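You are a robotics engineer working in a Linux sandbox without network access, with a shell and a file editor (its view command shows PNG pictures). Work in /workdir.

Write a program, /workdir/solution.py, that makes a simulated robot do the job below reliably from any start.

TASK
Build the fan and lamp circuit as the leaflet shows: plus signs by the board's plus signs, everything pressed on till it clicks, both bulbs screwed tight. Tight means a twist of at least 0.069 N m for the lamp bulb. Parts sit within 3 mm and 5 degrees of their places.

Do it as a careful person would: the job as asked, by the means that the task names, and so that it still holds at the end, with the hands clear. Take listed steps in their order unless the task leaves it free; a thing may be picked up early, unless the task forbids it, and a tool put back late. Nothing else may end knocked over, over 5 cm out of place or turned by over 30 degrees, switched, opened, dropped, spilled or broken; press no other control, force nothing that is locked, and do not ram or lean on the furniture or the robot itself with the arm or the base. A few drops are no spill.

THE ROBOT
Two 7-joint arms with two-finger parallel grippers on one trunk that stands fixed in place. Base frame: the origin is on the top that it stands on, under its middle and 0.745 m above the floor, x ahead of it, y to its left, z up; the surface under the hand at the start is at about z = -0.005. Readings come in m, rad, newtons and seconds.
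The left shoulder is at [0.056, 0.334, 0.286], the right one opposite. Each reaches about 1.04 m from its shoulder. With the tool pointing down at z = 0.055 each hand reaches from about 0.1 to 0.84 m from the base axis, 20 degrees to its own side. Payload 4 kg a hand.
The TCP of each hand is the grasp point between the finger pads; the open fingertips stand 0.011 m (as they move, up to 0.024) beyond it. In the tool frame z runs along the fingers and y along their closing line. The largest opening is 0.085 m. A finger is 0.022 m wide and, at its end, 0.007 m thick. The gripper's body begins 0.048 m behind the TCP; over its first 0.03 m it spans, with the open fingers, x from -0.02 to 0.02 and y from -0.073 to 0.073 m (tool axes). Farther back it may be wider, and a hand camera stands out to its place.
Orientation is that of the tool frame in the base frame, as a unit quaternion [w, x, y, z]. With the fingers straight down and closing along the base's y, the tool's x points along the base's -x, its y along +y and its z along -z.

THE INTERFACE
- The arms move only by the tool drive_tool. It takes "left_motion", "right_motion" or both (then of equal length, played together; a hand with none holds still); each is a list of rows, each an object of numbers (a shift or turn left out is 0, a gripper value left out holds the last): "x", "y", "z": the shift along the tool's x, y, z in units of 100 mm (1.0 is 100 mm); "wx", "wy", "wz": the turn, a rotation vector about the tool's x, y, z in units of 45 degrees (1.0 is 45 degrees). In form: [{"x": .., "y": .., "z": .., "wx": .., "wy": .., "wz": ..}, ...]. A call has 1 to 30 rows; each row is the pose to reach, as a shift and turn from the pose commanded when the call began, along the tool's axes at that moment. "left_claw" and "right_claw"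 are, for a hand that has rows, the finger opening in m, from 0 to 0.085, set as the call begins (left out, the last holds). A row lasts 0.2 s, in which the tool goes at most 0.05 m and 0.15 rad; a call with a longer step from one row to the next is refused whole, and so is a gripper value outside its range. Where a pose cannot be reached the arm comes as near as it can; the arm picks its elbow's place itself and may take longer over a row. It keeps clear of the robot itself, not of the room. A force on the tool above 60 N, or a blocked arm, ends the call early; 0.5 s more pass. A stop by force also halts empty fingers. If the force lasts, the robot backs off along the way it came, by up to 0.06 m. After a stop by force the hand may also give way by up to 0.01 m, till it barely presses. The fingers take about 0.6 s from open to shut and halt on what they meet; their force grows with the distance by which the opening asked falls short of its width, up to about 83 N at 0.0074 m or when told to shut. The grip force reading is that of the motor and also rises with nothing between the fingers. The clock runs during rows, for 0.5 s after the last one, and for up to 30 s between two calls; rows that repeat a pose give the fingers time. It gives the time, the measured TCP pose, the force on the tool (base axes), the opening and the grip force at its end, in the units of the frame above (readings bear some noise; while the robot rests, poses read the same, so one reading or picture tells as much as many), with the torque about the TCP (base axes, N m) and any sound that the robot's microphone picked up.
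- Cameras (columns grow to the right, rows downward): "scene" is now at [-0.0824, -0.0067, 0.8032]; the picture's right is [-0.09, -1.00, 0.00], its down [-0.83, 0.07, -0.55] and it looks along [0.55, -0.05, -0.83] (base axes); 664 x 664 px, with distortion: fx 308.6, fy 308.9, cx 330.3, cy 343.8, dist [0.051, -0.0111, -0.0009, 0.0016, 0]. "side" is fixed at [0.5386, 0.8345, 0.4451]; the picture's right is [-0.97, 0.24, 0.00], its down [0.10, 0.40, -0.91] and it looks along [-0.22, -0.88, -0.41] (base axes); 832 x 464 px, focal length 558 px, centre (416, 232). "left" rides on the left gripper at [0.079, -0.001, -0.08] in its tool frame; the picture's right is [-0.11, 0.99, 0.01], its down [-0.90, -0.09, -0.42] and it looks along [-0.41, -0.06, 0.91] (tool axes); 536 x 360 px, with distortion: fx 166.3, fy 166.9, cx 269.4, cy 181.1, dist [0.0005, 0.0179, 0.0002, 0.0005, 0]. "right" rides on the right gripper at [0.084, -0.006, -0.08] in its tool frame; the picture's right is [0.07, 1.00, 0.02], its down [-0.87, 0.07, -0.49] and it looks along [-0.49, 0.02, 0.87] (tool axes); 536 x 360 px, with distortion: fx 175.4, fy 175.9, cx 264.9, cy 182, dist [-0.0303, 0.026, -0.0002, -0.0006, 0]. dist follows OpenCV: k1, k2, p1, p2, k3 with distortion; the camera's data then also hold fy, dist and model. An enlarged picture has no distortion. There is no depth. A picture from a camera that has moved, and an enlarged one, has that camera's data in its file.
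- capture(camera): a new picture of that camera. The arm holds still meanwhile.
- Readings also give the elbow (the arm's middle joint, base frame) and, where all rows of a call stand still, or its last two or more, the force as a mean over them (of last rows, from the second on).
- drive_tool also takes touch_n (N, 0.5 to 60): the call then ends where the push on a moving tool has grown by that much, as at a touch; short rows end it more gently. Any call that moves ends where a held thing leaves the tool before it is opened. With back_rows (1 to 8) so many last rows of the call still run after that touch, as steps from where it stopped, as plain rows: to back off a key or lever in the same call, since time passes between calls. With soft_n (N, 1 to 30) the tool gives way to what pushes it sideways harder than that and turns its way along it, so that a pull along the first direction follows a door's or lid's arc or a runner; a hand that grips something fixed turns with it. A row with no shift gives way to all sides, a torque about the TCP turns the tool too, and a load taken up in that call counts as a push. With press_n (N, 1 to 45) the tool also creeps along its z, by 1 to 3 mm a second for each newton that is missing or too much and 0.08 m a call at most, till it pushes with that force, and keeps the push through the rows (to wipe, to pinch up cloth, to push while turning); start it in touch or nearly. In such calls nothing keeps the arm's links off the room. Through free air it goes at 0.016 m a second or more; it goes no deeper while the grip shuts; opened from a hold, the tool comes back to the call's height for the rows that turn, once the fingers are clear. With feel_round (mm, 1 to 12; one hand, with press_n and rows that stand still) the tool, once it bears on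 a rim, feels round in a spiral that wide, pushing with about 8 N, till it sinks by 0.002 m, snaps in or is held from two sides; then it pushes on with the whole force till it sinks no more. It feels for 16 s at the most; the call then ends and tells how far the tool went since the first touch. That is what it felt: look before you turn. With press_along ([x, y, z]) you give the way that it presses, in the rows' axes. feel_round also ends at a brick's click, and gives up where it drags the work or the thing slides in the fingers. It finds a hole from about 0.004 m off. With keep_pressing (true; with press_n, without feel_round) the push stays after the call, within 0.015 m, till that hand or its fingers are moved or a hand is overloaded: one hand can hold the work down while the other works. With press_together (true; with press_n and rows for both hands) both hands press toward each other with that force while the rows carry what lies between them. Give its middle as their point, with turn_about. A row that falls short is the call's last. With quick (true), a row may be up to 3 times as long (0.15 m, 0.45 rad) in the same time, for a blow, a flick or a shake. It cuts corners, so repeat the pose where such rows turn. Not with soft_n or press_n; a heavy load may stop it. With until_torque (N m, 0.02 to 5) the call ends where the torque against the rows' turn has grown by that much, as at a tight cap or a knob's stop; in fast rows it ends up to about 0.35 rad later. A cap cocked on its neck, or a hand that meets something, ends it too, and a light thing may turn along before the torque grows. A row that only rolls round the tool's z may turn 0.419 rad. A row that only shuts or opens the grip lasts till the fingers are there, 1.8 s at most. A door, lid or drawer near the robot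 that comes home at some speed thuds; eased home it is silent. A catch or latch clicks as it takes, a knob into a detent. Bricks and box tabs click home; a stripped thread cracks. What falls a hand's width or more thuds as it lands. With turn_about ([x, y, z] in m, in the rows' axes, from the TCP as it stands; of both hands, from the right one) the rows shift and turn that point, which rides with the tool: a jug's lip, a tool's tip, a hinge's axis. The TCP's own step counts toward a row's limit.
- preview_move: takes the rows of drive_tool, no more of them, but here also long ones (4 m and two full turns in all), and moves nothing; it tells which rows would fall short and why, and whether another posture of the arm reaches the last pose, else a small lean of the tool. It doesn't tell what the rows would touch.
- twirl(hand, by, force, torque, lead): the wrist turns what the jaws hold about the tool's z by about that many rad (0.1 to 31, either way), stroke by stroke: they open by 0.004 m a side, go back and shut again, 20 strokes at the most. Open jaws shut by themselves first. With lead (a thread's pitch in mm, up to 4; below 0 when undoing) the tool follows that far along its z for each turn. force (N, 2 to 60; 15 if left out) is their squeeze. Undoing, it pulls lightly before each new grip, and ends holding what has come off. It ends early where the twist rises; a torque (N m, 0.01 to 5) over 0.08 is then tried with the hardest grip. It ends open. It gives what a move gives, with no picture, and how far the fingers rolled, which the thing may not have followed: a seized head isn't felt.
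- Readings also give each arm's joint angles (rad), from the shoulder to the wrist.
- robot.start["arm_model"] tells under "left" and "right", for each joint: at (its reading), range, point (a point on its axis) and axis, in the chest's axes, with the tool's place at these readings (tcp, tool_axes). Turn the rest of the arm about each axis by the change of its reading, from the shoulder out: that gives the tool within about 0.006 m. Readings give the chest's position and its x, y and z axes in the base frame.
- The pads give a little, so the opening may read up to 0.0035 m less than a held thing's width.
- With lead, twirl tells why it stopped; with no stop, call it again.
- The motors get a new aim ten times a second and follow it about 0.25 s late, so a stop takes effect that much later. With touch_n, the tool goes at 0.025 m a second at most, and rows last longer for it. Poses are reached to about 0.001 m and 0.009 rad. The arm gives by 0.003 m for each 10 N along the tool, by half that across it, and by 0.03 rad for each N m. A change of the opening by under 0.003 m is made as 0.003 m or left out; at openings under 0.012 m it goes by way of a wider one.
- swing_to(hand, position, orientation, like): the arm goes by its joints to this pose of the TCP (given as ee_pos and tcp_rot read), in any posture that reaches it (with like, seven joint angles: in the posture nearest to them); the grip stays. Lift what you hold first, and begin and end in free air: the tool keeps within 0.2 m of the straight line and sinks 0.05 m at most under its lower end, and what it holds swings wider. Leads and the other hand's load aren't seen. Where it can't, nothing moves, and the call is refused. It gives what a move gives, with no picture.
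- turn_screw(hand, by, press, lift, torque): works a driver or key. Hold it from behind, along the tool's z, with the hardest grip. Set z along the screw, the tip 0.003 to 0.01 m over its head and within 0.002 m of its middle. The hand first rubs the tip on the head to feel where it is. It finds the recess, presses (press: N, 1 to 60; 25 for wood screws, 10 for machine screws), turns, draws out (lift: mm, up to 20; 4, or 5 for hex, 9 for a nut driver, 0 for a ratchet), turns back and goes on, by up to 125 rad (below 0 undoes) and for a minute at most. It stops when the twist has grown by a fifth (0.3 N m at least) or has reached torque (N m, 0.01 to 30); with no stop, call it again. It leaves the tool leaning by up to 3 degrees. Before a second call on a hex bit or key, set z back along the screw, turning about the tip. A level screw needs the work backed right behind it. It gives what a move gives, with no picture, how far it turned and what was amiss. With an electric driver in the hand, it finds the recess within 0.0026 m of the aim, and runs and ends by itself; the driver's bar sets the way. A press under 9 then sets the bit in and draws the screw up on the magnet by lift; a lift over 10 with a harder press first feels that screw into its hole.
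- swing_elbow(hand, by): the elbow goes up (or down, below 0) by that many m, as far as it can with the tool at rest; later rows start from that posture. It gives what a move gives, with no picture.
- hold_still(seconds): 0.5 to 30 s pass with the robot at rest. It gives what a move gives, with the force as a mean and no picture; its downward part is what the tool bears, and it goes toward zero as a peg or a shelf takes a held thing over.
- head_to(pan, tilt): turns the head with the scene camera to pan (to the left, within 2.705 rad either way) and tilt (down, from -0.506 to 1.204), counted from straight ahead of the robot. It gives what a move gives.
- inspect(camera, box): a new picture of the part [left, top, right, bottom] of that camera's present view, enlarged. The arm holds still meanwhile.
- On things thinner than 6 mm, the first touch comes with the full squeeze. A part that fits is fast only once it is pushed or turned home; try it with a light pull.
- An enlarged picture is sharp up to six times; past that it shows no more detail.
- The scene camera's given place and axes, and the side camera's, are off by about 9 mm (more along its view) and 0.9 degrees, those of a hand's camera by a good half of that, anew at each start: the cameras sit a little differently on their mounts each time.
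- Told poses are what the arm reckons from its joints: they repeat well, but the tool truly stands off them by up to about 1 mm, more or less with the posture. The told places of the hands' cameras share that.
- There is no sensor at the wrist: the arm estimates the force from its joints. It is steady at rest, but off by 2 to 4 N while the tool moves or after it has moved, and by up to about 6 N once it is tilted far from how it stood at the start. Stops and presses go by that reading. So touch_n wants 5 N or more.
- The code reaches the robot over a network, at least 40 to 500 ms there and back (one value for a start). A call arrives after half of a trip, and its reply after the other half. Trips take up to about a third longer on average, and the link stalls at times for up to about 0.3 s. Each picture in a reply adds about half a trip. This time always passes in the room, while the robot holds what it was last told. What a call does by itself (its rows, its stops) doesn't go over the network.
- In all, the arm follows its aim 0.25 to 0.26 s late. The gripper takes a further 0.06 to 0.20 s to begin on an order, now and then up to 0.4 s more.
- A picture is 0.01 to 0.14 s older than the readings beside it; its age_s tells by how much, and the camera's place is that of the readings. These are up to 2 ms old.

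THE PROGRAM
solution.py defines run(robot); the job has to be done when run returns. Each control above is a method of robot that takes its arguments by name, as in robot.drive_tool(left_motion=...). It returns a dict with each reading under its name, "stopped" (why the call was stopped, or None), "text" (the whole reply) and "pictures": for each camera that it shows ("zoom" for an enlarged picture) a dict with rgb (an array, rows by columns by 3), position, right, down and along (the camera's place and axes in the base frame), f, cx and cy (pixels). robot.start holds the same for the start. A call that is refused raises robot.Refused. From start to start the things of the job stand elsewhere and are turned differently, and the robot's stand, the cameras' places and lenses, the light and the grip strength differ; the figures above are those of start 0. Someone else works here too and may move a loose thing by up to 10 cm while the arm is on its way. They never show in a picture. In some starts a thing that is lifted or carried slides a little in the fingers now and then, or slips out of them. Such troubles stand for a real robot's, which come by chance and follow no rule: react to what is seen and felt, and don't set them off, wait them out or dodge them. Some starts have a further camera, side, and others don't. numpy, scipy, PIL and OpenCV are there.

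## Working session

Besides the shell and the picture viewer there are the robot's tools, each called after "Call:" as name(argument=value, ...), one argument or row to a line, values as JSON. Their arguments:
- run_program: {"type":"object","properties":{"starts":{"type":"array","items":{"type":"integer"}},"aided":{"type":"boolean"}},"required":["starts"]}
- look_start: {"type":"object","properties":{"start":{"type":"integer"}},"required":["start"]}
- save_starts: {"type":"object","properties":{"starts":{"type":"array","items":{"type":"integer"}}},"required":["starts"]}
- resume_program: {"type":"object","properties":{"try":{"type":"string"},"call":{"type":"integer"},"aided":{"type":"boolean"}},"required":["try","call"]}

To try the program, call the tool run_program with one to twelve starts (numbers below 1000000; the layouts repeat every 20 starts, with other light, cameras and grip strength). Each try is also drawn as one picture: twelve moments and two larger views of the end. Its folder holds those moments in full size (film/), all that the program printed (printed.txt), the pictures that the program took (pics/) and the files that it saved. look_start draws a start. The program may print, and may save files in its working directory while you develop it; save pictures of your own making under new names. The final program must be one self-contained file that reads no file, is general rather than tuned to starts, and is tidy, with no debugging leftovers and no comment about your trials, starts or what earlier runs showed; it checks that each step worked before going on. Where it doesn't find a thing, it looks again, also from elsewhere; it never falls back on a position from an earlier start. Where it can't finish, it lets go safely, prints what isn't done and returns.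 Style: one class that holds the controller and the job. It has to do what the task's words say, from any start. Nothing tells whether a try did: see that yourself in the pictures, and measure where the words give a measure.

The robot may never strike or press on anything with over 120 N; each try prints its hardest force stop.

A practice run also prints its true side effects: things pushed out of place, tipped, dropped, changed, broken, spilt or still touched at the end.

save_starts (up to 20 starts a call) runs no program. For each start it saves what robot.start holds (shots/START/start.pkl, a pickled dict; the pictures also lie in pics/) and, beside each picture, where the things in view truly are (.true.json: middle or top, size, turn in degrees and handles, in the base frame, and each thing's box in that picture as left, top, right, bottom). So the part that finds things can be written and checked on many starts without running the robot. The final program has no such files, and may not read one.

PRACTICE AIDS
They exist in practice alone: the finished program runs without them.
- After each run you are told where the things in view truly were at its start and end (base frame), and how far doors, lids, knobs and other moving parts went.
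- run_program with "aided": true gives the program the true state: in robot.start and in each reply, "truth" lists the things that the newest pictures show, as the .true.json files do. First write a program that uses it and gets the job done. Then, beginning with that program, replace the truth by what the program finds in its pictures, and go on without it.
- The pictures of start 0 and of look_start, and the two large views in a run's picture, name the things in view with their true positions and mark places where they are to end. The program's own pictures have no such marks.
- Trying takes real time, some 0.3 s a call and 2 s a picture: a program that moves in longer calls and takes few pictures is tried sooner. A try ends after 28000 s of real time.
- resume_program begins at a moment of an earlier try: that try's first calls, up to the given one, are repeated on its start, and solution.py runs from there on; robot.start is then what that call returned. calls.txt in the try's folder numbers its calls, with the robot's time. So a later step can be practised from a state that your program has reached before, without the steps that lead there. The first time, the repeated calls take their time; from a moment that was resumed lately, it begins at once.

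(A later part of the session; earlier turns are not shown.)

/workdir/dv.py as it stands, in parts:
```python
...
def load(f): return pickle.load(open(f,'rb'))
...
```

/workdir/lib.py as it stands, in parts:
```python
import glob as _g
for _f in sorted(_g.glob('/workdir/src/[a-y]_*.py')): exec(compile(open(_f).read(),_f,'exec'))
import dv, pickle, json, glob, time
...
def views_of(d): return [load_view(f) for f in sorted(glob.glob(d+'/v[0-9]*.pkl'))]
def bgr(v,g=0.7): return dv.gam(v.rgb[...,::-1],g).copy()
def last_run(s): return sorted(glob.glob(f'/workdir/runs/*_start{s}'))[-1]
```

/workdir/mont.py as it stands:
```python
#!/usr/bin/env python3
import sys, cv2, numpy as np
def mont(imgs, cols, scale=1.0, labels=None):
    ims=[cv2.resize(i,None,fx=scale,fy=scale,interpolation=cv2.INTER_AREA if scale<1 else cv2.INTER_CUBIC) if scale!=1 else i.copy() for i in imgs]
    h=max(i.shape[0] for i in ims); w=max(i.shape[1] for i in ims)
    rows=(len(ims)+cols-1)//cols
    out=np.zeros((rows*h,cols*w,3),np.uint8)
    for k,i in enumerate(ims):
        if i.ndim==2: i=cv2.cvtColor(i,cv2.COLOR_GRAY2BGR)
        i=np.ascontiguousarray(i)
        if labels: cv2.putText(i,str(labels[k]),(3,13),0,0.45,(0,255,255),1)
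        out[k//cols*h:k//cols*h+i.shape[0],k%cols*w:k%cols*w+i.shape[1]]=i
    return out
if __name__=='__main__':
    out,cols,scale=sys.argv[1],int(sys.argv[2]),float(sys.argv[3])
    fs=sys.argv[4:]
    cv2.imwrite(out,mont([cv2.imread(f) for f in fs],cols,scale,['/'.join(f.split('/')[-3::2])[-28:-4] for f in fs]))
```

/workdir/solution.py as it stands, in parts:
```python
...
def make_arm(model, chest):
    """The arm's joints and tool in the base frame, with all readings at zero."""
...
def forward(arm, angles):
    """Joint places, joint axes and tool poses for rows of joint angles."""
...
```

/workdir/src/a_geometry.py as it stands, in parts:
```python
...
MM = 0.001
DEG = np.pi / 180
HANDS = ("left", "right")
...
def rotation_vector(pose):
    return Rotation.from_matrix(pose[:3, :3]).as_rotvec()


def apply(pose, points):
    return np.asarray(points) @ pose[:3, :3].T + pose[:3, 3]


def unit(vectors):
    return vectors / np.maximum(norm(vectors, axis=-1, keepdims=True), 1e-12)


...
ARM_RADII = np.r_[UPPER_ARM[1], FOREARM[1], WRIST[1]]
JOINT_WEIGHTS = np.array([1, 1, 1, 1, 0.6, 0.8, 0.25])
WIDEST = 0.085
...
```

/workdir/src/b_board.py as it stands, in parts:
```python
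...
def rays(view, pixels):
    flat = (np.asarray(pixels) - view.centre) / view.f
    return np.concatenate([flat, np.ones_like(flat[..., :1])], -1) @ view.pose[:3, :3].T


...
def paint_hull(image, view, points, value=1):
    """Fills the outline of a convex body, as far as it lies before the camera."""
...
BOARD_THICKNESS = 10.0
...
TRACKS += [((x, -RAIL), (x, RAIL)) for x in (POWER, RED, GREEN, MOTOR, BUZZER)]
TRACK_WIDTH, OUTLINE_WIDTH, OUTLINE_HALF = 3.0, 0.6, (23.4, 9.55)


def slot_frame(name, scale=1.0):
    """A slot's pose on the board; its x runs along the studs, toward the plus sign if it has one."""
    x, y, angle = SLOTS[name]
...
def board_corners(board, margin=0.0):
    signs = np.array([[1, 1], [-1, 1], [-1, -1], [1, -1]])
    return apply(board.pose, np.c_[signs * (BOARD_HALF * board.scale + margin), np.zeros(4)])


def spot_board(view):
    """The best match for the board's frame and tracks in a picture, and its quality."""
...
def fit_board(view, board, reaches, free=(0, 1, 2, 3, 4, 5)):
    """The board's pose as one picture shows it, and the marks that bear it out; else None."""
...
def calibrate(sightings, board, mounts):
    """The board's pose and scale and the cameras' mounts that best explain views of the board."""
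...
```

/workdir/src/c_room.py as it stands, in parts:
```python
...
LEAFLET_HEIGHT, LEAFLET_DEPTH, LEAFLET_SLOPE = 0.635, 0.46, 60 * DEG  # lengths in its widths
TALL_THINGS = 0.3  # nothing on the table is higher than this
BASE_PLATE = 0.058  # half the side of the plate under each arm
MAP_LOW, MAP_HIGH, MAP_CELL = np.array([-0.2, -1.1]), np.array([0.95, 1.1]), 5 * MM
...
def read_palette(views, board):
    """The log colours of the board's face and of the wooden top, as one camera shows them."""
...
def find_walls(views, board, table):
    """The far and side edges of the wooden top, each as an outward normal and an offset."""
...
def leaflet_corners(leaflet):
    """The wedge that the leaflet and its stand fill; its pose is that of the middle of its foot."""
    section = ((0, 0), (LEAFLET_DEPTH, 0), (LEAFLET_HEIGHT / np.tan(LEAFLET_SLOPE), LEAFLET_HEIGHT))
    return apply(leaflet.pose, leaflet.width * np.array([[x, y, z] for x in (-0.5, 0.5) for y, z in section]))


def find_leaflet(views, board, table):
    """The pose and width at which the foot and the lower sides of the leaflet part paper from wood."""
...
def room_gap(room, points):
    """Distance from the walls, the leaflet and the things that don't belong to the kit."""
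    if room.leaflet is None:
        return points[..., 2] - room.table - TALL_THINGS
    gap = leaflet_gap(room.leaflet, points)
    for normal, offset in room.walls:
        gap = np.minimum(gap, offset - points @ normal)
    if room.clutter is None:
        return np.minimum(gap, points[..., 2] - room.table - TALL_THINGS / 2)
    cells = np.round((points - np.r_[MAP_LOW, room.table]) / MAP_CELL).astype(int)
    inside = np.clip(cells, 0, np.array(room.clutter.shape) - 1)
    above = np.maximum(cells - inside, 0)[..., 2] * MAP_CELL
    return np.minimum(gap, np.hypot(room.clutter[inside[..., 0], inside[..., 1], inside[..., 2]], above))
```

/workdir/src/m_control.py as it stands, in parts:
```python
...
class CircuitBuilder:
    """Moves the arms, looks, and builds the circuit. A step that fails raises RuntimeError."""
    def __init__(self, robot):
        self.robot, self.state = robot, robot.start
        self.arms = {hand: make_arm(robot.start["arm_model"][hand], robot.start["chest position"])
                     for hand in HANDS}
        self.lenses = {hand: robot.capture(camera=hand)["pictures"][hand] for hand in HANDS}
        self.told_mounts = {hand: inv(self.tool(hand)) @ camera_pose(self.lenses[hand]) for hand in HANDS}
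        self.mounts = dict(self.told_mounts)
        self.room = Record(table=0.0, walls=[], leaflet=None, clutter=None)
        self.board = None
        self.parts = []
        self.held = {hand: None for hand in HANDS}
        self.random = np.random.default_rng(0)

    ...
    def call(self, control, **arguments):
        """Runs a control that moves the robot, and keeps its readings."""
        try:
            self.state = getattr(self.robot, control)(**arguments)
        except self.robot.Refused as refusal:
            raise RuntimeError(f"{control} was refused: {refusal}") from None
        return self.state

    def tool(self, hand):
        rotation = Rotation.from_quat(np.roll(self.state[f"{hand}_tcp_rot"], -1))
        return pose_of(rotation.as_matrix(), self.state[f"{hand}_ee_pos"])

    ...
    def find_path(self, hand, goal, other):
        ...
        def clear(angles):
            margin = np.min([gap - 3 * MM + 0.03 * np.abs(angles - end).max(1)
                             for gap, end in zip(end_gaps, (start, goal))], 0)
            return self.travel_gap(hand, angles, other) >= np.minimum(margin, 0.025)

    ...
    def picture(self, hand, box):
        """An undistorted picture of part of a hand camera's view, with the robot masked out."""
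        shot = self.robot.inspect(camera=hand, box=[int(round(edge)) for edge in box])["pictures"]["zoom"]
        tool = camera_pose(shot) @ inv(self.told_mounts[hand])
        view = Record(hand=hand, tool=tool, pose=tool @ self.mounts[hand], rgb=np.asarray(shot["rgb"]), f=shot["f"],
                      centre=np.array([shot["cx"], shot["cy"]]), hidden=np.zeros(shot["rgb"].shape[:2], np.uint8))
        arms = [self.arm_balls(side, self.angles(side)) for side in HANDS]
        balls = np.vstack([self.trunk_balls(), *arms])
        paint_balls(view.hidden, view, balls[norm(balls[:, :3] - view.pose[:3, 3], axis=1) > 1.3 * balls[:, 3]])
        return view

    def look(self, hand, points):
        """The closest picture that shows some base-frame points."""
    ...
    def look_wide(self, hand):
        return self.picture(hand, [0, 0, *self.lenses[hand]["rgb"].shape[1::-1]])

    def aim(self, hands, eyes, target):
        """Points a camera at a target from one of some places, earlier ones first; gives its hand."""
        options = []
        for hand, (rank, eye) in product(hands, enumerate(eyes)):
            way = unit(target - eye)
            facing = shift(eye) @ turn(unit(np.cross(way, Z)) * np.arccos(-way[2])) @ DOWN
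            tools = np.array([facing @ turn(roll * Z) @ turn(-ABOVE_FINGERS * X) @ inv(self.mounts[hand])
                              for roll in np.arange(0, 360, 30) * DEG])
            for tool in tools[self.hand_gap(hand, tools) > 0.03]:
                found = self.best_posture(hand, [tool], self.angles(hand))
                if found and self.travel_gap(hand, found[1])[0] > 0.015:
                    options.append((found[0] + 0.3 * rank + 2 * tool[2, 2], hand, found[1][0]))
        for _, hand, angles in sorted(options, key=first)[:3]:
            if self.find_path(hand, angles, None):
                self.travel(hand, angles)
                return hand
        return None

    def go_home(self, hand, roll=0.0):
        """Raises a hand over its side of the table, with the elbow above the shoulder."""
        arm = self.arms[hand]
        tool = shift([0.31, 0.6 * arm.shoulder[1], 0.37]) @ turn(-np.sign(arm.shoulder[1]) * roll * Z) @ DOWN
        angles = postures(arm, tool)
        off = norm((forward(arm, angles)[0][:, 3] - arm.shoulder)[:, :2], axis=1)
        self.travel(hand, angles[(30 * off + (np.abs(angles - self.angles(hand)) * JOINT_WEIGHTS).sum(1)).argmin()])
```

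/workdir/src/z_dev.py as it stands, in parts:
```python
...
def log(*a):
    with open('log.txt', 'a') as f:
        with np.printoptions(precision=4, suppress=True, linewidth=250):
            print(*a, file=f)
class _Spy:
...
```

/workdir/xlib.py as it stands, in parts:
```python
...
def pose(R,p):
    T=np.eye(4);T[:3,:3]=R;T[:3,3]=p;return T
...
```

View /workdir/tmp/a.png

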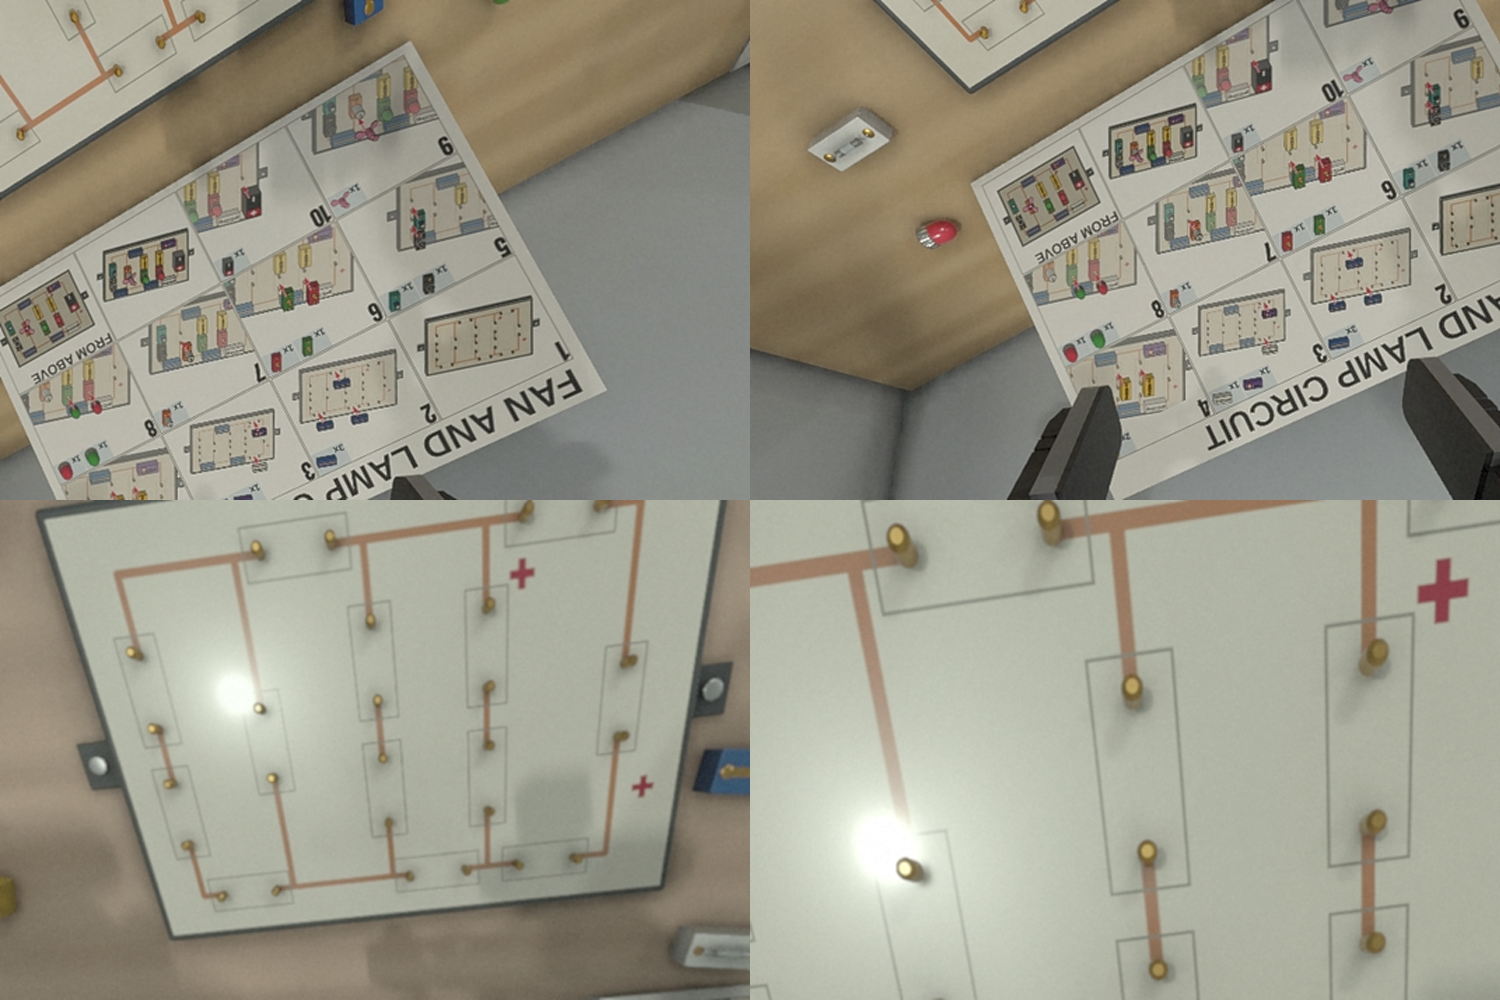

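```bash
cd /workdir && cat > t2.py <<'EOF'
from lib import *
for s in (41,15,17,43):
    V=views_of(f'runs/006_start{s}')[:8]
    t=time.time()
    q,board,v=max([(*spot_board(v),v) for v in V[2:4]],key=first)
    f=fit_board(v,board,[12*MM,6*MM,3*MM],(0,1,5))
    print(s,round(q,2),board.pose[:3,3],f and (f.pose[:3,3],len(f.points)))
    if f: board.pose=f.pose
    for h in HANDS:
        p=read_palette([v for v in V if v.hand==h],board)
        for v in V:
            if v.hand==h:v.palette=p
    table=board.pose[2,3]-10*board.scale
    W=find_walls(V,board,table);t=time.time();L=find_leaflet(V,board,table)
    print(W,apply(inv(board.pose),L.pose[:3,3]),rotation_vector(inv(board.pose)@L.pose)[2]/DEG,L.width,time.time()-t)
    ims=[]
    for v in V[2:6]:
        im=bgr(v);m=np.zeros(im.shape[:2],np.uint8);paint_hull(m,v,leaflet_corners(L))
        cv2.drawContours(im,cv2.findContours(m,0,1)[0],-1,(0,0,255));ims.append(im)
    globals().setdefault('A',[]).extend(ims)
cv2.imwrite('tmp/a.png',mont(A,4,0.7))
EOF
python3 t2.py; python3 -c "
from lib import *
b,m=pickle.load(open('tmp/cal5.pkl','rb'));print(b.pose,b.scale,m)"
```

```text
41 0.51 [ 0.334 -0.138  0.005] (array([ 0.336, -0.138,  0.005]), 48)
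[(array([-0.0349, -0.9994,  0.    ]), np.float64(0.6811705888137333)), (array([ 0.9994, -0.0349,  0.    ]), np.float64(0.7055837960403399))] [ 0.005   0.167  -0.0108] 0.34377467707849385 0.45162500000000005 0.9661328792572021
15 0.49 [0.328 0.108 0.005] (array([0.3308, 0.1126, 0.005 ]), 56)
[(array([ 0.0698, -0.9976,  0.    ]), np.float64(0.47573074060763654)), (array([0.9976, 0.0698, 0.    ]), np.float64(0.6928847038816085))] [-0.009   0.1436 -0.0097] 2.2345354010102105 0.39595 0.9899520874023438
17 0.52 [ 0.28  -0.375  0.005] (array([ 0.2818, -0.3759,  0.005 ]), 50)
[(array([-0.0349, -0.9994,  0.    ]), np.float64(0.9108017992166847)), (array([ 0.9994, -0.0349,  0.    ]), np.float64(0.6497559332255783))] [-0.019   0.1598 -0.0101] 2.2345354010102096 0.43917500000000004 0.9901885986328125
43 0.55 [0.379 0.087 0.005] (array([0.3818, 0.0901, 0.005 ]), 46)
[(array([-0.0698, -0.9976,  0.    ]), np.float64(0.4684695918824148)), (array([ 0.9976, -0.0698,  0.    ]), np.float64(0.759581939772345))] [ 0.051   0.139  -0.0101] 0.6875493541569889 0.43317500000000003 1.0196545124053955
[[ 0.0064  1.      0.      0.3309]
 [-1.      0.0064  0.     -0.0302]
 [ 0.      0.      1.      0.0097]
 [ 0.      0.      0.      1.    ]] 0.0009169478221417609 [[-0.1094 -0.9018 -0.4182  0.0774]
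 [ 0.9939 -0.0951 -0.055  -0.0006]
 [ 0.0098 -0.4216  0.9067 -0.0803]
 [ 0.      0.      0.      1.    ]]
```

View /workdir/tmp/a.png

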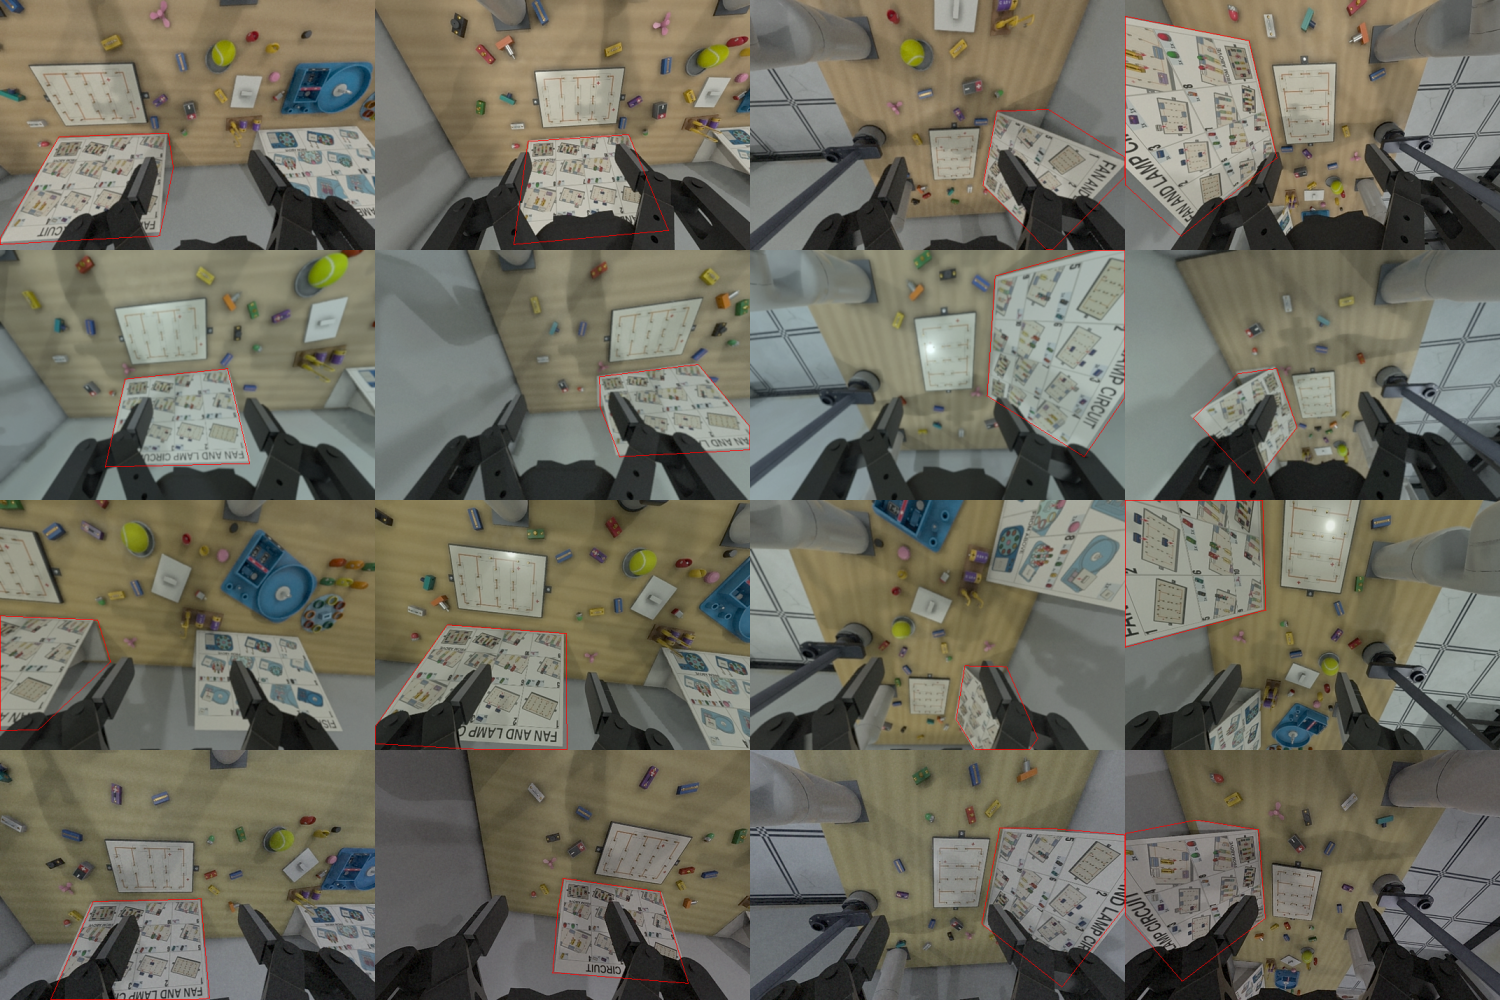

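```bash
cd /workdir && python3 - <<'EOF'
import re
s=open('lib.py').read()
s=s.replace("for _f in sorted(_g.glob('/workdir/src/[a-y]_*.py')): exec(compile(open(_f).read(),_f,'exec'))",
"_s=''.join(open(_f).read() for _f in sorted(_g.glob('/workdir/src/[a-y]_*.py')));open('/workdir/tmp/all.py','w').write(_s);exec(compile(_s,'/workdir/tmp/all.py','exec'))")
open('lib.py','w').write(s)
s=open('src/m_control.py').read()
s=s.replace('''    def aim(self, hands, eyes, target):
        """Points a camera at a target from one of some places, earlier ones first; gives its hand."""''','''    def aim(self, hands, eyes, target, side=(0, 0, 0)):
        """Points a camera at a target from one of some places, earlier ones first; gives its hand.

        The camera is to stand out from the gripper toward the given side, if that can be done.
        """''')
s=s.replace("options.append((found[0] + 0.3 * rank + 2 * tool[2, 2], hand, found[1][0]))","options.append((found[0] + 0.3 * rank + 2 * tool[2, 2] - 3 * tool[:3, 0] @ side, hand, found[1][0]))")
open('src/m_control.py','w').write(s)
s=open('src/a_geometry.py').read()
s=s.replace("[1, 1, 1, 1, 0.6, 0.8, 0.25]","[1, 1, 1, 1, 0.7, 0.8, 0.5]")
open('src/a_geometry.py','w').write(s)
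EOF
cat > src/n_survey.py <<'EOF'

    # ------------------------------------------------------------ getting to know the room

    def map_room(self, views):
        """Reads the colours, the table's height, the walls and the leaflet from some pictures."""
        for hand in HANDS:
            self.palettes[hand] = read_palette([view for view in views if view.hand == hand], self.board)
        for view in views:
            view.pose, view.palette = view.tool @ self.mounts[view.hand], self.palettes[view.hand]
        self.room.table = self.board.pose[2, 3] - BOARD_THICKNESS * self.board.scale
        self.room.walls = find_walls(views, self.board, self.room.table)
        self.room.leaflet = find_leaflet(views, self.board, self.room.table)

    def find_board(self):
        """Looks round from above for the board; gives the pictures."""
        views, best = [self.look_wide(hand) for hand in HANDS], 0.3
        for roll, hand in product((0, 90 * DEG, 180 * DEG), HANDS):
            self.go_home(hand, roll)
            views.append(self.look_wide(hand))
            if best < 0.45:
                quality, board = spot_board(views[-1])
                fit = quality > best and fit_board(
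                    self.look(hand, board_corners(board, 0.02)), board, np.array([15, 6, 3]) * MM, (0, 1, 2, 5))
                if fit:
                    best, self.board = quality, Record(pose=fit.pose, scale=board.scale)
        if self.board is None:
            raise RuntimeError("the board is nowhere to be seen")
        return views

    def calibrate_cameras(self):
        """Views the board from several sides with each camera, to find it and the cameras' true mounts."""
        sightings, views, middle = [], [], self.board.pose[:3, 3]
        for hand, (offset, side) in product(HANDS, CALIBRATION_VIEWS):
            mirror = [np.sign(self.arms[hand].shoulder[1]), 1, 1]
            eye = apply(self.board.pose, np.multiply(offset, mirror))
            home = np.r_[0.35, self.arms[hand].shoulder[1] / 2, eye[2] + 0.05]
            side = self.board.pose[:3, :3] @ np.multiply(side, mirror)
            if not self.aim([hand], np.linspace(eye, home, 6), middle, side):
                continue
            view = self.look(hand, board_corners(self.board, -0.01))
            views.append(self.look_wide(hand))
            fit = fit_board(view, self.board, np.array([18, 8, 4, 2.5, 1.2]) * MM)
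            if fit:
                points = fit.points[::5]
                seen = unit(apply(inv(view.pose) @ fit.pose, points * self.board.scale))
                sightings.append(Record(hand=hand, tool=view.tool, points=points, rays=seen))
        self.board, self.mounts = calibrate(sightings, self.board, self.told_mounts)
        self.sightings = sightings
        return views
EOF
python3 - <<'EOF'
s=open('/workdir/src/m_control.py').read()
s=s.replace("        self.board = None\n","        self.board = None\n        self.palettes = {hand: None for hand in HANDS}\n")
s=s.replace("""hidden=np.zeros(shot["rgb"].shape[:2], np.uint8))""","""hidden=np.zeros(shot["rgb"].shape[:2], np.uint8),
                      palette=self.palettes[hand])""")
open('/workdir/src/m_control.py','w').write(s)
s=open('/workdir/src/b_board.py').read()
s=s.replace("""TRACK_WIDTH, OUTLINE_WIDTH, OUTLINE_HALF = 3.0, 0.6, (23.4, 9.55)
""","""TRACK_WIDTH, OUTLINE_WIDTH, OUTLINE_HALF = 3.0, 0.6, (23.4, 9.55)
CALIBRATION_VIEWS = (  # the left camera's place over the board in metres, and its side of the gripper
    ((-0.22, -0.06, 0.26), (-1, 0, 0)), ((0.0, -0.12, 0.42), (0, -1, 0)), ((0.0, -0.03, 0.25), (0, -1, 0)),
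    ((0.2, -0.04, 0.28), (1, 0, 0)), ((0.0, 0.08, 0.3), (0, 1, 0)), ((-0.02, -0.02, 0.3), (-1, 0, 0)))
""")
open('/workdir/src/b_board.py','w').write(s)
s=open('/workdir/src/z_dev.py').read()
s+='''
def save_state(c, name=None):
    d = {k: v for k, v in vars(c).items() if k not in ('robot', 'state')}
    d['_n'] = c.robot.n
    _pickle.dump(d, open(name or f's{c.robot.n:04d}.pkl', 'wb'))
def load_state(robot, path):
    c = CircuitBuilder.__new__(CircuitBuilder)
    vars(c).update(_pickle.load(open(path, 'rb')))
    c.robot = _Spy(robot); c.robot.n = c._n; c.state = robot.start
    return c
'''
open('/workdir/src/z_dev.py','w').write(s)
EOF
cat > x3.py <<'EOF'
def run(robot):
    c=CircuitBuilder(_Spy(robot))
    views=c.find_board();log('board',c.board.pose[:3,3],c.board.scale)
    c.map_room(views)
    views+=c.calibrate_cameras();log('board',c.board.pose[:3,3],c.board.scale,len(c.sightings))
    c.map_room(views)
    for h in HANDS: log(h,(c.mounts[h]-c.told_mounts[h])[:3,3]/MM,rotation_vector(inv(c.told_mounts[h])@c.mounts[h])/DEG)
    c.call('hold_still',seconds=0.5)
    save_state(c)
    log('real',_time.time()-_T0,c.robot.real)
EOF
cat src/*.py x3.py > solution.py
```

```text
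(no output)
```

Call:
run_program(
  starts=[0,17,15],
  aided=true,
)

```text
start 0: the program crashed; ended at 2 s after 4 calls; force stops 0; side effects: none; picture: runs/007_start0/film.png
truly, at the start (base frame, m): bridge block middle [0.368, 0.147, 0.003], turned 83.0 degrees; bridge block middle [0.254, -0.3, 0.003], turned -177.0 degrees; bridge block middle [0.325, 0.389, 0.003], turned 108.0 degrees; fuse block middle [0.465, 0.152, 0.005], turned 81.0 degrees; diode block middle [0.268, -0.368, 0.005], turned -16.0 degrees; resistor block middle [0.107, 0.06, 0.005], turned 176.0 degrees; resistor block middle [0.388, -0.279, 0.005], turned 159.0 degrees; capacitor block middle [0.252, 0.312, 0.005], turned -75.0 degrees; buzzer block middle [0.46, -0.482, 0.007], turned 164.0 degrees; lamp block middle [0.534, 0.287, 0.007], turned 124.0 degrees; lamp block middle [0.114, -0.219, 0.007], turned 63.0 degrees; motor block middle [0.22, 0.151, 0.005], turned 46.0 degrees; lamp bulb middle [0.589, -0.29, 0.005], turned -57.0 degrees; lamp bulb middle [0.267, 0.267, 0.005], turned 99.0 degrees; fan middle [0.236, -0.236, 0.007], turned -131.0 degrees; power pack middle [0.201, 0.199, 0.009], turned -83.0 degrees
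truly, at the end (base frame, m): bridge block middle [0.368, 0.147, 0.003], turned 83.0 degrees; bridge block middle [0.254, -0.3, 0.003], turned -177.0 degrees; bridge block middle [0.325, 0.389, 0.003], turned 108.0 degrees; fuse block middle [0.465, 0.152, 0.005], turned 81.0 degrees; diode block middle [0.268, -0.368, 0.005], turned -16.0 degrees; resistor block middle [0.107, 0.06, 0.005], turned 176.0 degrees; resistor block middle [0.388, -0.279, 0.005], turned 159.0 degrees; capacitor block middle [0.252, 0.312, 0.005], turned -75.0 degrees; buzzer block middle [0.46, -0.482, 0.007], turned 164.0 degrees; lamp block middle [0.534, 0.287, 0.007], turned 124.0 degrees; lamp block middle [0.114, -0.219, 0.007], turned 63.0 degrees; motor block middle [0.22, 0.151, 0.005], turned 46.0 degrees; lamp bulb middle [0.589, -0.29, 0.005], turned -57.0 degrees; lamp bulb middle [0.267, 0.267, 0.005], turned 99.0 degrees; fan middle [0.236, -0.236, 0.007], turned -131.0 degrees; power pack middle [0.201, 0.199, 0.009], turned -83.0 degrees
Traceback (most recent call last):
  File "solution.py", line 973, in run
    views=c.find_board();log('board',c.board.pose[:3,3],c.board.scale)
  File "solution.py", line 885, in find_board
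    self.go_home(hand, roll)
    ~~~~~~~~~~~~^^^^^^^^^^^^
  File "solution.py", line 867, in go_home
    self.travel(hand, angles[(30 * off + (np.abs(angles - self.angles(hand)) * JOINT_WEIGHTS).sum(1)).argmin()])
    ~~~~~~~~~~~^^^^^^^^^^^^^^^^^^^^^^^^^^^^^^^^^^^^^^^^^^^^^^^^^^^^^^^^^^^^^^^^^^^^^^^^^^^^^^^^^^^^^^^^^^^^^^^^^
  File "solution.py", line 753, in travel
    raise RuntimeError("there is no clear path")
RuntimeError: there is no clear path

start 17: the program crashed; ended at 2 s after 4 calls; force stops 0; side effects: none; picture: runs/007_start17/film.png
truly, at the start (base frame, m): bridge block middle [0.181, -0.173, 0.004], turned 119.0 degrees; bridge block middle [0.317, 0.027, 0.004], turned -162.0 degrees; bridge block middle [0.109, -0.428, 0.004], turned -165.0 degrees; fuse block middle [0.397, -0.671, 0.006], turned 74.0 degrees; diode block middle [0.171, -0.071, 0.007], turned -116.0 degrees; resistor block middle [0.229, -0.802, 0.007], turned 132.0 degrees; resistor block middle [0.345, -0.042, 0.007], turned 12.0 degrees; capacitor block middle [0.292, -0.608, 0.007], turned -115.0 degrees; buzzer block middle [0.123, -0.695, 0.009], turned 150.0 degrees; lamp block middle [0.097, -0.041, 0.008], turned -43.0 degrees; lamp block middle [0.131, -0.259, 0.008], turned -174.0 degrees; motor block middle [0.367, -0.571, 0.007], turned 33.0 degrees; lamp bulb middle [0.501, -0.706, 0.006], turned -109.0 degrees; lamp bulb middle [0.369, -0.098, 0.006], turned 86.0 degrees; fan middle [0.539, -0.025, 0.008], turned 11.0 degrees; power pack middle [0.027, -0.644, 0.011], turned 58.0 degrees
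truly, at the end (base frame, m): bridge block middle [0.181, -0.173, 0.004], turned 119.0 degrees; bridge block middle [0.317, 0.027, 0.004], turned -162.0 degrees; bridge block middle [0.109, -0.428, 0.004], turned -165.0 degrees; fuse block middle [0.397, -0.671, 0.006], turned 74.0 degrees; diode block middle [0.171, -0.071, 0.007], turned -116.0 degrees; resistor block middle [0.229, -0.802, 0.007], turned 132.0 degrees; resistor block middle [0.345, -0.042, 0.007], turned 12.0 degrees; capacitor block middle [0.292, -0.608, 0.007], turned -115.0 degrees; buzzer block middle [0.123, -0.695, 0.009], turned 150.0 degrees; lamp block middle [0.097, -0.041, 0.008], turned -43.0 degrees; lamp block middle [0.131, -0.259, 0.008], turned -174.0 degrees; motor block middle [0.367, -0.571, 0.007], turned 33.0 degrees; lamp bulb middle [0.501, -0.706, 0.006], turned -109.0 degrees; lamp bulb middle [0.369, -0.098, 0.006], turned 86.0 degrees; fan middle [0.539, -0.025, 0.008], turned 11.0 degrees; power pack middle [0.027, -0.644, 0.011], turned 58.0 degrees
Traceback (most recent call last):
  File "solution.py", line 973, in run
    views=c.find_board();log('board',c.board.pose[:3,3],c.board.scale)
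  File "solution.py", line 885, in find_board
    self.go_home(hand, roll)
    ~~~~~~~~~~~~^^^^^^^^^^^^
  File "solution.py", line 867, in go_home
    self.travel(hand, angles[(30 * off + (np.abs(angles - self.angles(hand)) * JOINT_WEIGHTS).sum(1)).argmin()])
    ~~~~~~~~~~~^^^^^^^^^^^^^^^^^^^^^^^^^^^^^^^^^^^^^^^^^^^^^^^^^^^^^^^^^^^^^^^^^^^^^^^^^^^^^^^^^^^^^^^^^^^^^^^^^
  File "solution.py", line 753, in travel
    raise RuntimeError("there is no clear path")
RuntimeError: there is no clear path

start 15: the program crashed; ended at 4 s after 7 calls; force stops 0; side effects: none; picture: runs/007_start15/film.png
truly, at the start (base frame, m): bridge block middle [0.294, -0.141, -0.001], turned 168.0 degrees; bridge block middle [0.537, 0.424, -0.001], turned -94.0 degrees; bridge block middle [0.415, 0.318, -0.001], turned 149.0 degrees; fuse block middle [0.404, -0.301, 0.002], turned -88.0 degrees; diode block middle [0.277, 0.462, 0.002], turned -66.0 degrees; resistor block middle [0.171, 0.231, 0.002], turned 149.0 degrees; resistor block middle [0.21, -0.297, 0.002], turned 98.0 degrees; capacitor block middle [0.289, -0.238, 0.002], turned 60.0 degrees; buzzer block middle [0.324, 0.342, 0.004], turned 96.0 degrees; lamp block middle [0.133, -0.095, 0.003], turned 25.0 degrees; lamp block middle [0.259, 0.376, 0.003], turned -63.0 degrees; motor block middle [0.225, 0.316, 0.002], turned 129.0 degrees; lamp bulb middle [0.564, -0.147, 0.001], turned -34.0 degrees; lamp bulb middle [0.374, 0.413, 0.001], turned -49.0 degrees; fan middle [0.454, -0.048, 0.003], turned 87.0 degrees; power pack middle [0.538, -0.224, 0.006], turned -68.0 degrees
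truly, at the end (base frame, m): bridge block middle [0.294, -0.141, -0.001], turned 168.0 degrees; bridge block middle [0.537, 0.424, -0.001], turned -94.0 degrees; bridge block middle [0.415, 0.318, -0.001], turned 149.0 degrees; fuse block middle [0.404, -0.301, 0.002], turned -88.0 degrees; diode block middle [0.277, 0.462, 0.002], turned -66.0 degrees; resistor block middle [0.171, 0.231, 0.002], turned 149.0 degrees; resistor block middle [0.21, -0.297, 0.002], turned 98.0 degrees; capacitor block middle [0.289, -0.238, 0.002], turned 60.0 degrees; buzzer block middle [0.324, 0.342, 0.004], turned 96.0 degrees; lamp block middle [0.133, -0.095, 0.003], turned 25.0 degrees; lamp block middle [0.259, 0.376, 0.003], turned -63.0 degrees; motor block middle [0.225, 0.316, 0.002], turned 129.0 degrees; lamp bulb middle [0.564, -0.147, 0.001], turned -34.0 degrees; lamp bulb middle [0.374, 0.413, 0.001], turned -49.0 degrees; fan middle [0.454, -0.048, 0.003], turned 87.0 degrees; power pack middle [0.538, -0.224, 0.006], turned -68.0 degrees
Traceback (most recent call last):
  File "solution.py", line 973, in run
    views=c.find_board();log('board',c.board.pose[:3,3],c.board.scale)
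  File "solution.py", line 885, in find_board
    self.go_home(hand, roll)
    ~~~~~~~~~~~~^^^^^^^^^^^^
  File "solution.py", line 867, in go_home
    self.travel(hand, angles[(30 * off + (np.abs(angles - self.angles(hand)) * JOINT_WEIGHTS).sum(1)).argmin()])
    ~~~~~~~~~~~^^^^^^^^^^^^^^^^^^^^^^^^^^^^^^^^^^^^^^^^^^^^^^^^^^^^^^^^^^^^^^^^^^^^^^^^^^^^^^^^^^^^^^^^^^^^^^^^^
  File "solution.py", line 753, in travel
    raise RuntimeError("there is no clear path")
RuntimeError: there is no clear path
```

```bash
cd /workdir && python3 - <<'EOF'
s=open('src/c_room.py').read()
s=s.replace("        return points[..., 2] - room.table - TALL_THINGS\n","        return np.maximum(points[..., 2] - room.table - TALL_THINGS, FAR_SIDE - points[..., 0])\n")
s=s.replace("TALL_THINGS = 0.3  # nothing on the table is higher than this\n","TALL_THINGS, FAR_SIDE = 0.3, 0.45  # till the room is known, things this high may stand from this x on\n")
open('src/c_room.py','w').write(s)
s=open('src/m_control.py').read()
s=s.replace(">= np.minimum(margin, 0.025)",">= np.minimum(margin, min(0.025, end_gaps.max() - 3 * MM))")
open('src/m_control.py','w').write(s)
EOF
cat > fake.py <<'EOF'
# kinematic stand-in for the robot (no pictures): catches planning errors offline
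from lib import *
class Fake:
    class Refused(Exception): pass
    def __init__(s,n):
        s.start=pickle.load(open(f'/workdir/shots/{n}/start.pkl','rb'));s.s=dict(s.start)
        s.arms={h:make_arm(s.start['arm_model'][h],s.start['chest position']) for h in HANDS};s.t=0;s.n=0
    def capture(s,camera): return s.start
    def set(s,h,q):
        s.t+=np.abs(q-s.s[h+'_joint angles']).max()/0.33+1;s.n+=1
        T=forward(s.arms[h],q)[2][0];s.s=dict(s.s,stopped=None,text='')
        s.s[h+'_joint angles']=list(q);s.s[h+'_ee_pos']=list(T[:3,3]);s.s[h+'_tcp_rot']=list(np.roll(Rotation.from_matrix(T[:3,:3]).as_quat(),1));return s.s
    def swing_to(s,hand,position,orientation,like): return s.set(hand,np.array(like))
if __name__=='__main__':
    for n in range(40):
        c=CircuitBuilder(Fake(n))
        try:
            for roll,h in product((0,90*DEG,180*DEG),HANDS): c.go_home(h,roll)
            print(n,round(c.robot.t),c.robot.n,end=' | ')
        except RuntimeError as e: print(n,e)
EOF
python3 fake.py; python3 -c "
import pickle;d=pickle.load(open('/workdir/shots/0/start.pkl','rb'));print(d['arm_model']['left']['range'],d['arm_model']['right']['range'])"; cat src/*.py x3.py > solution.py
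```

```text
0 47 6 | 1 62 7 | 2 49 6 | 3 49 6 | 4 47 6 | 5 61 6 | 6 62 7 | 7 48 6 | 8 49 6 | 9 63 7 | 10 47 6 | 11 63 8 | 12 62 7 | 13 64 7 | 14 63 7 | 15 61 6 | 16 49 6 | 17 64 7 | 18 48 6 | 19 48 6 | 20 48 6 | 21 63 7 | 22 49 6 | 23 46 6 | 24 49 6 | 25 62 7 | 26 48 6 | 27 63 7 | 28 49 6 | 29 63 7 | 30 48 6 | 31 63 7 | 32 63 7 | 33 63 7 | 34 62 7 | 35 62 6 | 36 47 6 | 37 62 7 | 38 48 6 | 39 49 6 | [[-3.05433, 3.05433], [-2.19911, 2.19911], [-3.05433, 3.05433], [0.03491, 2.53073], [-3.05433, 3.05433], [-2.04204, 2.04204], [-3.05433, 3.05433]] [[-3.05433, 3.05433], [-2.19911, 2.19911], [-3.05433, 3.05433], [0.03491, 2.53073], [-3.05433, 3.05433], [-2.04204, 2.04204], [-3.05433, 3.05433]]
```

Call:
run_program(
  starts=[0,17],
  aided=true,
)

```text
start 0: the program ran to its end; ended at 169 s after 56 calls; force stops 0; side effects: none; picture: runs/008_start0/film.png
truly, at the start (base frame, m): bridge block middle [0.368, 0.147, 0.003], turned 83.0 degrees; bridge block middle [0.254, -0.3, 0.003], turned -177.0 degrees; bridge block middle [0.325, 0.389, 0.003], turned 108.0 degrees; fuse block middle [0.465, 0.152, 0.005], turned 81.0 degrees; diode block middle [0.268, -0.368, 0.005], turned -16.0 degrees; resistor block middle [0.107, 0.06, 0.005], turned 176.0 degrees; resistor block middle [0.388, -0.279, 0.005], turned 159.0 degrees; capacitor block middle [0.252, 0.312, 0.005], turned -75.0 degrees; buzzer block middle [0.46, -0.482, 0.007], turned 164.0 degrees; lamp block middle [0.534, 0.287, 0.007], turned 124.0 degrees; lamp block middle [0.114, -0.219, 0.007], turned 63.0 degrees; motor block middle [0.22, 0.151, 0.005], turned 46.0 degrees; lamp bulb middle [0.589, -0.29, 0.005], turned -57.0 degrees; lamp bulb middle [0.267, 0.267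, 0.005], turned 99.0 degrees; fan middle [0.236, -0.236, 0.007], turned -131.0 degrees; power pack middle [0.201, 0.199, 0.009], turned -83.0 degrees
truly, at the end (base frame, m): bridge block middle [0.368, 0.147, 0.003], turned 83.0 degrees; bridge block middle [0.254, -0.3, 0.003], turned -177.0 degrees; bridge block middle [0.325, 0.389, 0.003], turned 108.0 degrees; fuse block middle [0.465, 0.152, 0.005], turned 81.0 degrees; diode block middle [0.268, -0.368, 0.005], turned -16.0 degrees; resistor block middle [0.107, 0.06, 0.005], turned 176.0 degrees; resistor block middle [0.388, -0.279, 0.005], turned 159.0 degrees; capacitor block middle [0.252, 0.312, 0.005], turned -75.0 degrees; buzzer block middle [0.46, -0.482, 0.007], turned 164.0 degrees; lamp block middle [0.534, 0.287, 0.007], turned 124.0 degrees; lamp block middle [0.114, -0.219, 0.007], turned 63.0 degrees; motor block middle [0.22, 0.151, 0.005], turned 46.0 degrees; lamp bulb middle [0.589, -0.29, 0.005], turned -57.0 degrees; lamp bulb middle [0.267, 0.267, 0.005], turned 99.0 degrees; fan middle [0.236, -0.236, 0.007], turned -131.0 degrees; power pack middle [0.201, 0.199, 0.009], turned -83.0 degrees

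start 17: the program ran to its end; ended at 189 s after 57 calls; force stops 0; side effects: none; picture: runs/008_start17/film.png
truly, at the start (base frame, m): bridge block middle [0.181, -0.173, 0.004], turned 119.0 degrees; bridge block middle [0.317, 0.027, 0.004], turned -162.0 degrees; bridge block middle [0.109, -0.428, 0.004], turned -165.0 degrees; fuse block middle [0.397, -0.671, 0.006], turned 74.0 degrees; diode block middle [0.171, -0.071, 0.007], turned -116.0 degrees; resistor block middle [0.229, -0.802, 0.007], turned 132.0 degrees; resistor block middle [0.345, -0.042, 0.007], turned 12.0 degrees; capacitor block middle [0.292, -0.608, 0.007], turned -115.0 degrees; buzzer block middle [0.123, -0.695, 0.009], turned 150.0 degrees; lamp block middle [0.097, -0.041, 0.008], turned -43.0 degrees; lamp block middle [0.131, -0.259, 0.008], turned -174.0 degrees; motor block middle [0.367, -0.571, 0.007], turned 33.0 degrees; lamp bulb middle [0.501, -0.706, 0.006], turned -109.0 degrees; lamp bulb middle [0.369, -0.098, 0.006], turned 86.0 degrees; fan middle [0.539, -0.025, 0.008], turned 11.0 degrees; power pack middle [0.027, -0.644, 0.011], turned 58.0 degrees
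truly, at the end (base frame, m): bridge block middle [0.181, -0.173, 0.004], turned 119.0 degrees; bridge block middle [0.317, 0.027, 0.004], turned -162.0 degrees; bridge block middle [0.109, -0.428, 0.004], turned -165.0 degrees; fuse block middle [0.397, -0.671, 0.006], turned 74.0 degrees; diode block middle [0.171, -0.071, 0.007], turned -116.0 degrees; resistor block middle [0.229, -0.802, 0.007], turned 132.0 degrees; resistor block middle [0.345, -0.042, 0.007], turned 12.0 degrees; capacitor block middle [0.292, -0.608, 0.007], turned -115.0 degrees; buzzer block middle [0.123, -0.695, 0.009], turned 150.0 degrees; lamp block middle [0.097, -0.041, 0.008], turned -43.0 degrees; lamp block middle [0.131, -0.259, 0.008], turned -174.0 degrees; motor block middle [0.367, -0.571, 0.007], turned 33.0 degrees; lamp bulb middle [0.369, -0.098, 0.006], turned 86.0 degrees; fan middle [0.539, -0.025, 0.008], turned 11.0 degrees; power pack middle [0.027, -0.644, 0.011], turned 58.0 degrees; leaflet middle [0.543, -0.361, 0.133], turned -90.0 degrees
```

```bash
cd /workdir && for s in 0 17; do grep -v '^  #' runs/008_start$s/log.txt; ls runs/008_start$s/s0*; done; tail -3 runs/008_start0/calls.txt | cut -c1-150; cat > t3.py <<'EOF'
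from lib import *
import sys
A=[]
for s in (0,17):
    d=last_run(s);c=Record(**pickle.load(open(sorted(glob.glob(d+'/s0*.pkl'))[0],'rb')))
    for sg in c.sightings:
        cam=sg.tool@c.mounts[sg.hand];way=sg.rays@cam[:3,:3].T;off=apply(c.board.pose,sg.points*c.board.scale)-cam[:3,3]
        miss=off-way*(off*way).sum(1,keepdims=True)
        ac=(np.eye(3)-way[:,:,None]*way[:,None]).reshape(-1,3);sl=np.linalg.lstsq(ac,miss.ravel(),rcond=None)[0]
        print(sg.hand,len(way),cam[:3,3].round(2),sg.tool[:3,2].round(2),sg.tool[:3,0].round(1),(sl/MM).round(2),round(np.std(miss.ravel()-ac@sl)/MM,3))
    A+=[bgr(v) for v in views_of(d)[-24::2]]
cv2.imwrite('tmp/a.png',mont(A,6,0.45))
EOF
python3 t3.py
```

```text
board [ 0.3267 -0.0354 -0.0062] 0.00097
board [ 0.3306 -0.0298  0.0088] 0.0009531073698755528 12
left [-2.2979 -0.3935 -8.1938] [-0.3008  0.2861 -0.0229]
right [ 2.7903 -0.0368 -1.0289] [-0.1085  0.1556  0.4101]
real 87.3769519329071 78.06330060958862
runs/008_start0/s0056.pkl
board [ 0.2821 -0.3787 -0.0017] 0.001005
board [ 0.2799 -0.3714  0.0096] 0.0009940361649141847 12
left [3.433  1.4675 1.7063] [-0.6982  0.3248 -0.1731]
right [ 5.2373  5.5144 -4.8251] [-0.4709 -0.0983 -0.1214]
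real 95.82107281684875 84.96955156326294
runs/008_start17/s0057.pkl
54 164.1 s inspect
55 164.6 s inspect
56 168.9 s hold_still
left 99 [0.28 0.18 0.27] [ 0.15 -0.46 -0.87] [-0.1  0.9 -0.5] [ 0.08 -0.32 -0.13] 0.038
left 116 [ 0.21 -0.04  0.42] [ 0.09  0.02 -1.  ] [-1.  -0.1 -0.1] [-0.75 -0.27 -0.48] 0.027
left 103 [0.33 0.09 0.28] [-0.16 -0.29 -0.94] [-0.9  0.4  0. ] [ 0.1  -0.35  0.82] 0.01
left 107 [ 0.3  -0.15  0.29] [ 0.07  0.2  -0.98] [ 0.1 -1.  -0.2] [-0.38  0.02 -0.04] 0.037
left 113 [ 0.4  -0.03  0.3 ] [-0.07 -0.02 -1.  ] [ 1.   0.1 -0.1] [-0.2  -0.29 -0.14] 0.022
left 108 [ 0.31 -0.02  0.3 ] [ 0.08  0.12 -0.99] [-0.1  1.   0.1] [ 0.05 -0.1   0.17] 0.028
right 107 [ 0.28 -0.24  0.26] [ 0.11  0.35 -0.93] [-0.1 -0.9 -0.4] [-0.28 -0.08 -0.13] 0.022
right 116 [ 0.2  -0.04  0.42] [ 0.    0.02 -1.  ] [-1.   0.1  0. ] [ 0.21 -0.41  0.29] 0.048
right 115 [ 0.34 -0.14  0.29] [-0.28  0.21 -0.94] [-0.9 -0.5  0.2] [ 0.15  0.28 -0.39] 0.036
right 109 [0.3  0.1  0.28] [ 0.11 -0.15 -0.98] [ 0.1  1.  -0.1] [ 0.68  0.67 -0.15] 0.031
right 116 [ 0.41 -0.03  0.3 ] [ 0.02 -0.02 -1.  ] [ 1.  -0.1  0. ] [ 0.27  0.12 -0.26] 0.027
right 116 [ 0.31 -0.06  0.3 ] [ 0.18 -0.18 -0.97] [ 0.4 -0.9  0.2] [0.07 0.75 0.43] 0.05
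left 102 [ 0.23 -0.15  0.26] [ 0.13 -0.46 -0.88] [ 0.1  0.9 -0.5] [ 0.12 -0.18 -0.01] 0.045
left 115 [ 0.2  -0.27  0.43] [-0.04 -0.28 -0.96] [-1.   0.1  0. ] [-0.21 -0.15  0.04] 0.038
left 104 [ 0.29 -0.16  0.26] [-0.23 -0.55 -0.8 ] [-0.8  0.6 -0.2] [0.57 0.08 0.08] 0.016
left 113 [ 0.28 -0.28  0.3 ] [ 0.04 -0.51 -0.86] [-0.1 -0.9  0.5] [ 0.39 -0.17  0.03] 0.082
left 113 [ 0.36 -0.27  0.31] [-0.02 -0.28 -0.96] [ 1. -0. -0.] [ 0.42  0.2  -0.08] 0.028
left 110 [ 0.28 -0.25  0.31] [-0.03 -0.16 -0.99] [ 0.1  1.  -0.2] [ 0.36 -0.17 -0.02] 0.05
right 112 [ 0.24 -0.52  0.27] [ 0.13  0.33 -0.94] [-0.1 -0.9 -0.3] [-0.35  0.26  0.04] 0.04
right 116 [ 0.16 -0.37  0.42] [ 0.16 -0.   -0.99] [-1.   0.1 -0.2] [-0.38 -0.24 -0.25] 0.038
right 112 [ 0.29 -0.28  0.27] [-0.13 -0.24 -0.96] [-0.8  0.6 -0. ] [-0.12  0.17  0.07] 0.024
right 103 [ 0.25 -0.17  0.28] [ 0.11 -0.48 -0.87] [ 0.1  0.9 -0.5] [-0.36 -0.11 -0.06] 0.047
right 116 [ 0.37 -0.39  0.3 ] [-0.14 -0.   -0.99] [ 1.  -0.1 -0.1] [-0.07  0.12 -0.  ] 0.016
right 115 [ 0.26 -0.4   0.3 ] [ 0.06 -0.05 -1.  ] [-0.1 -1.   0. ] [-0.36  0.18  0.15] 0.059
```

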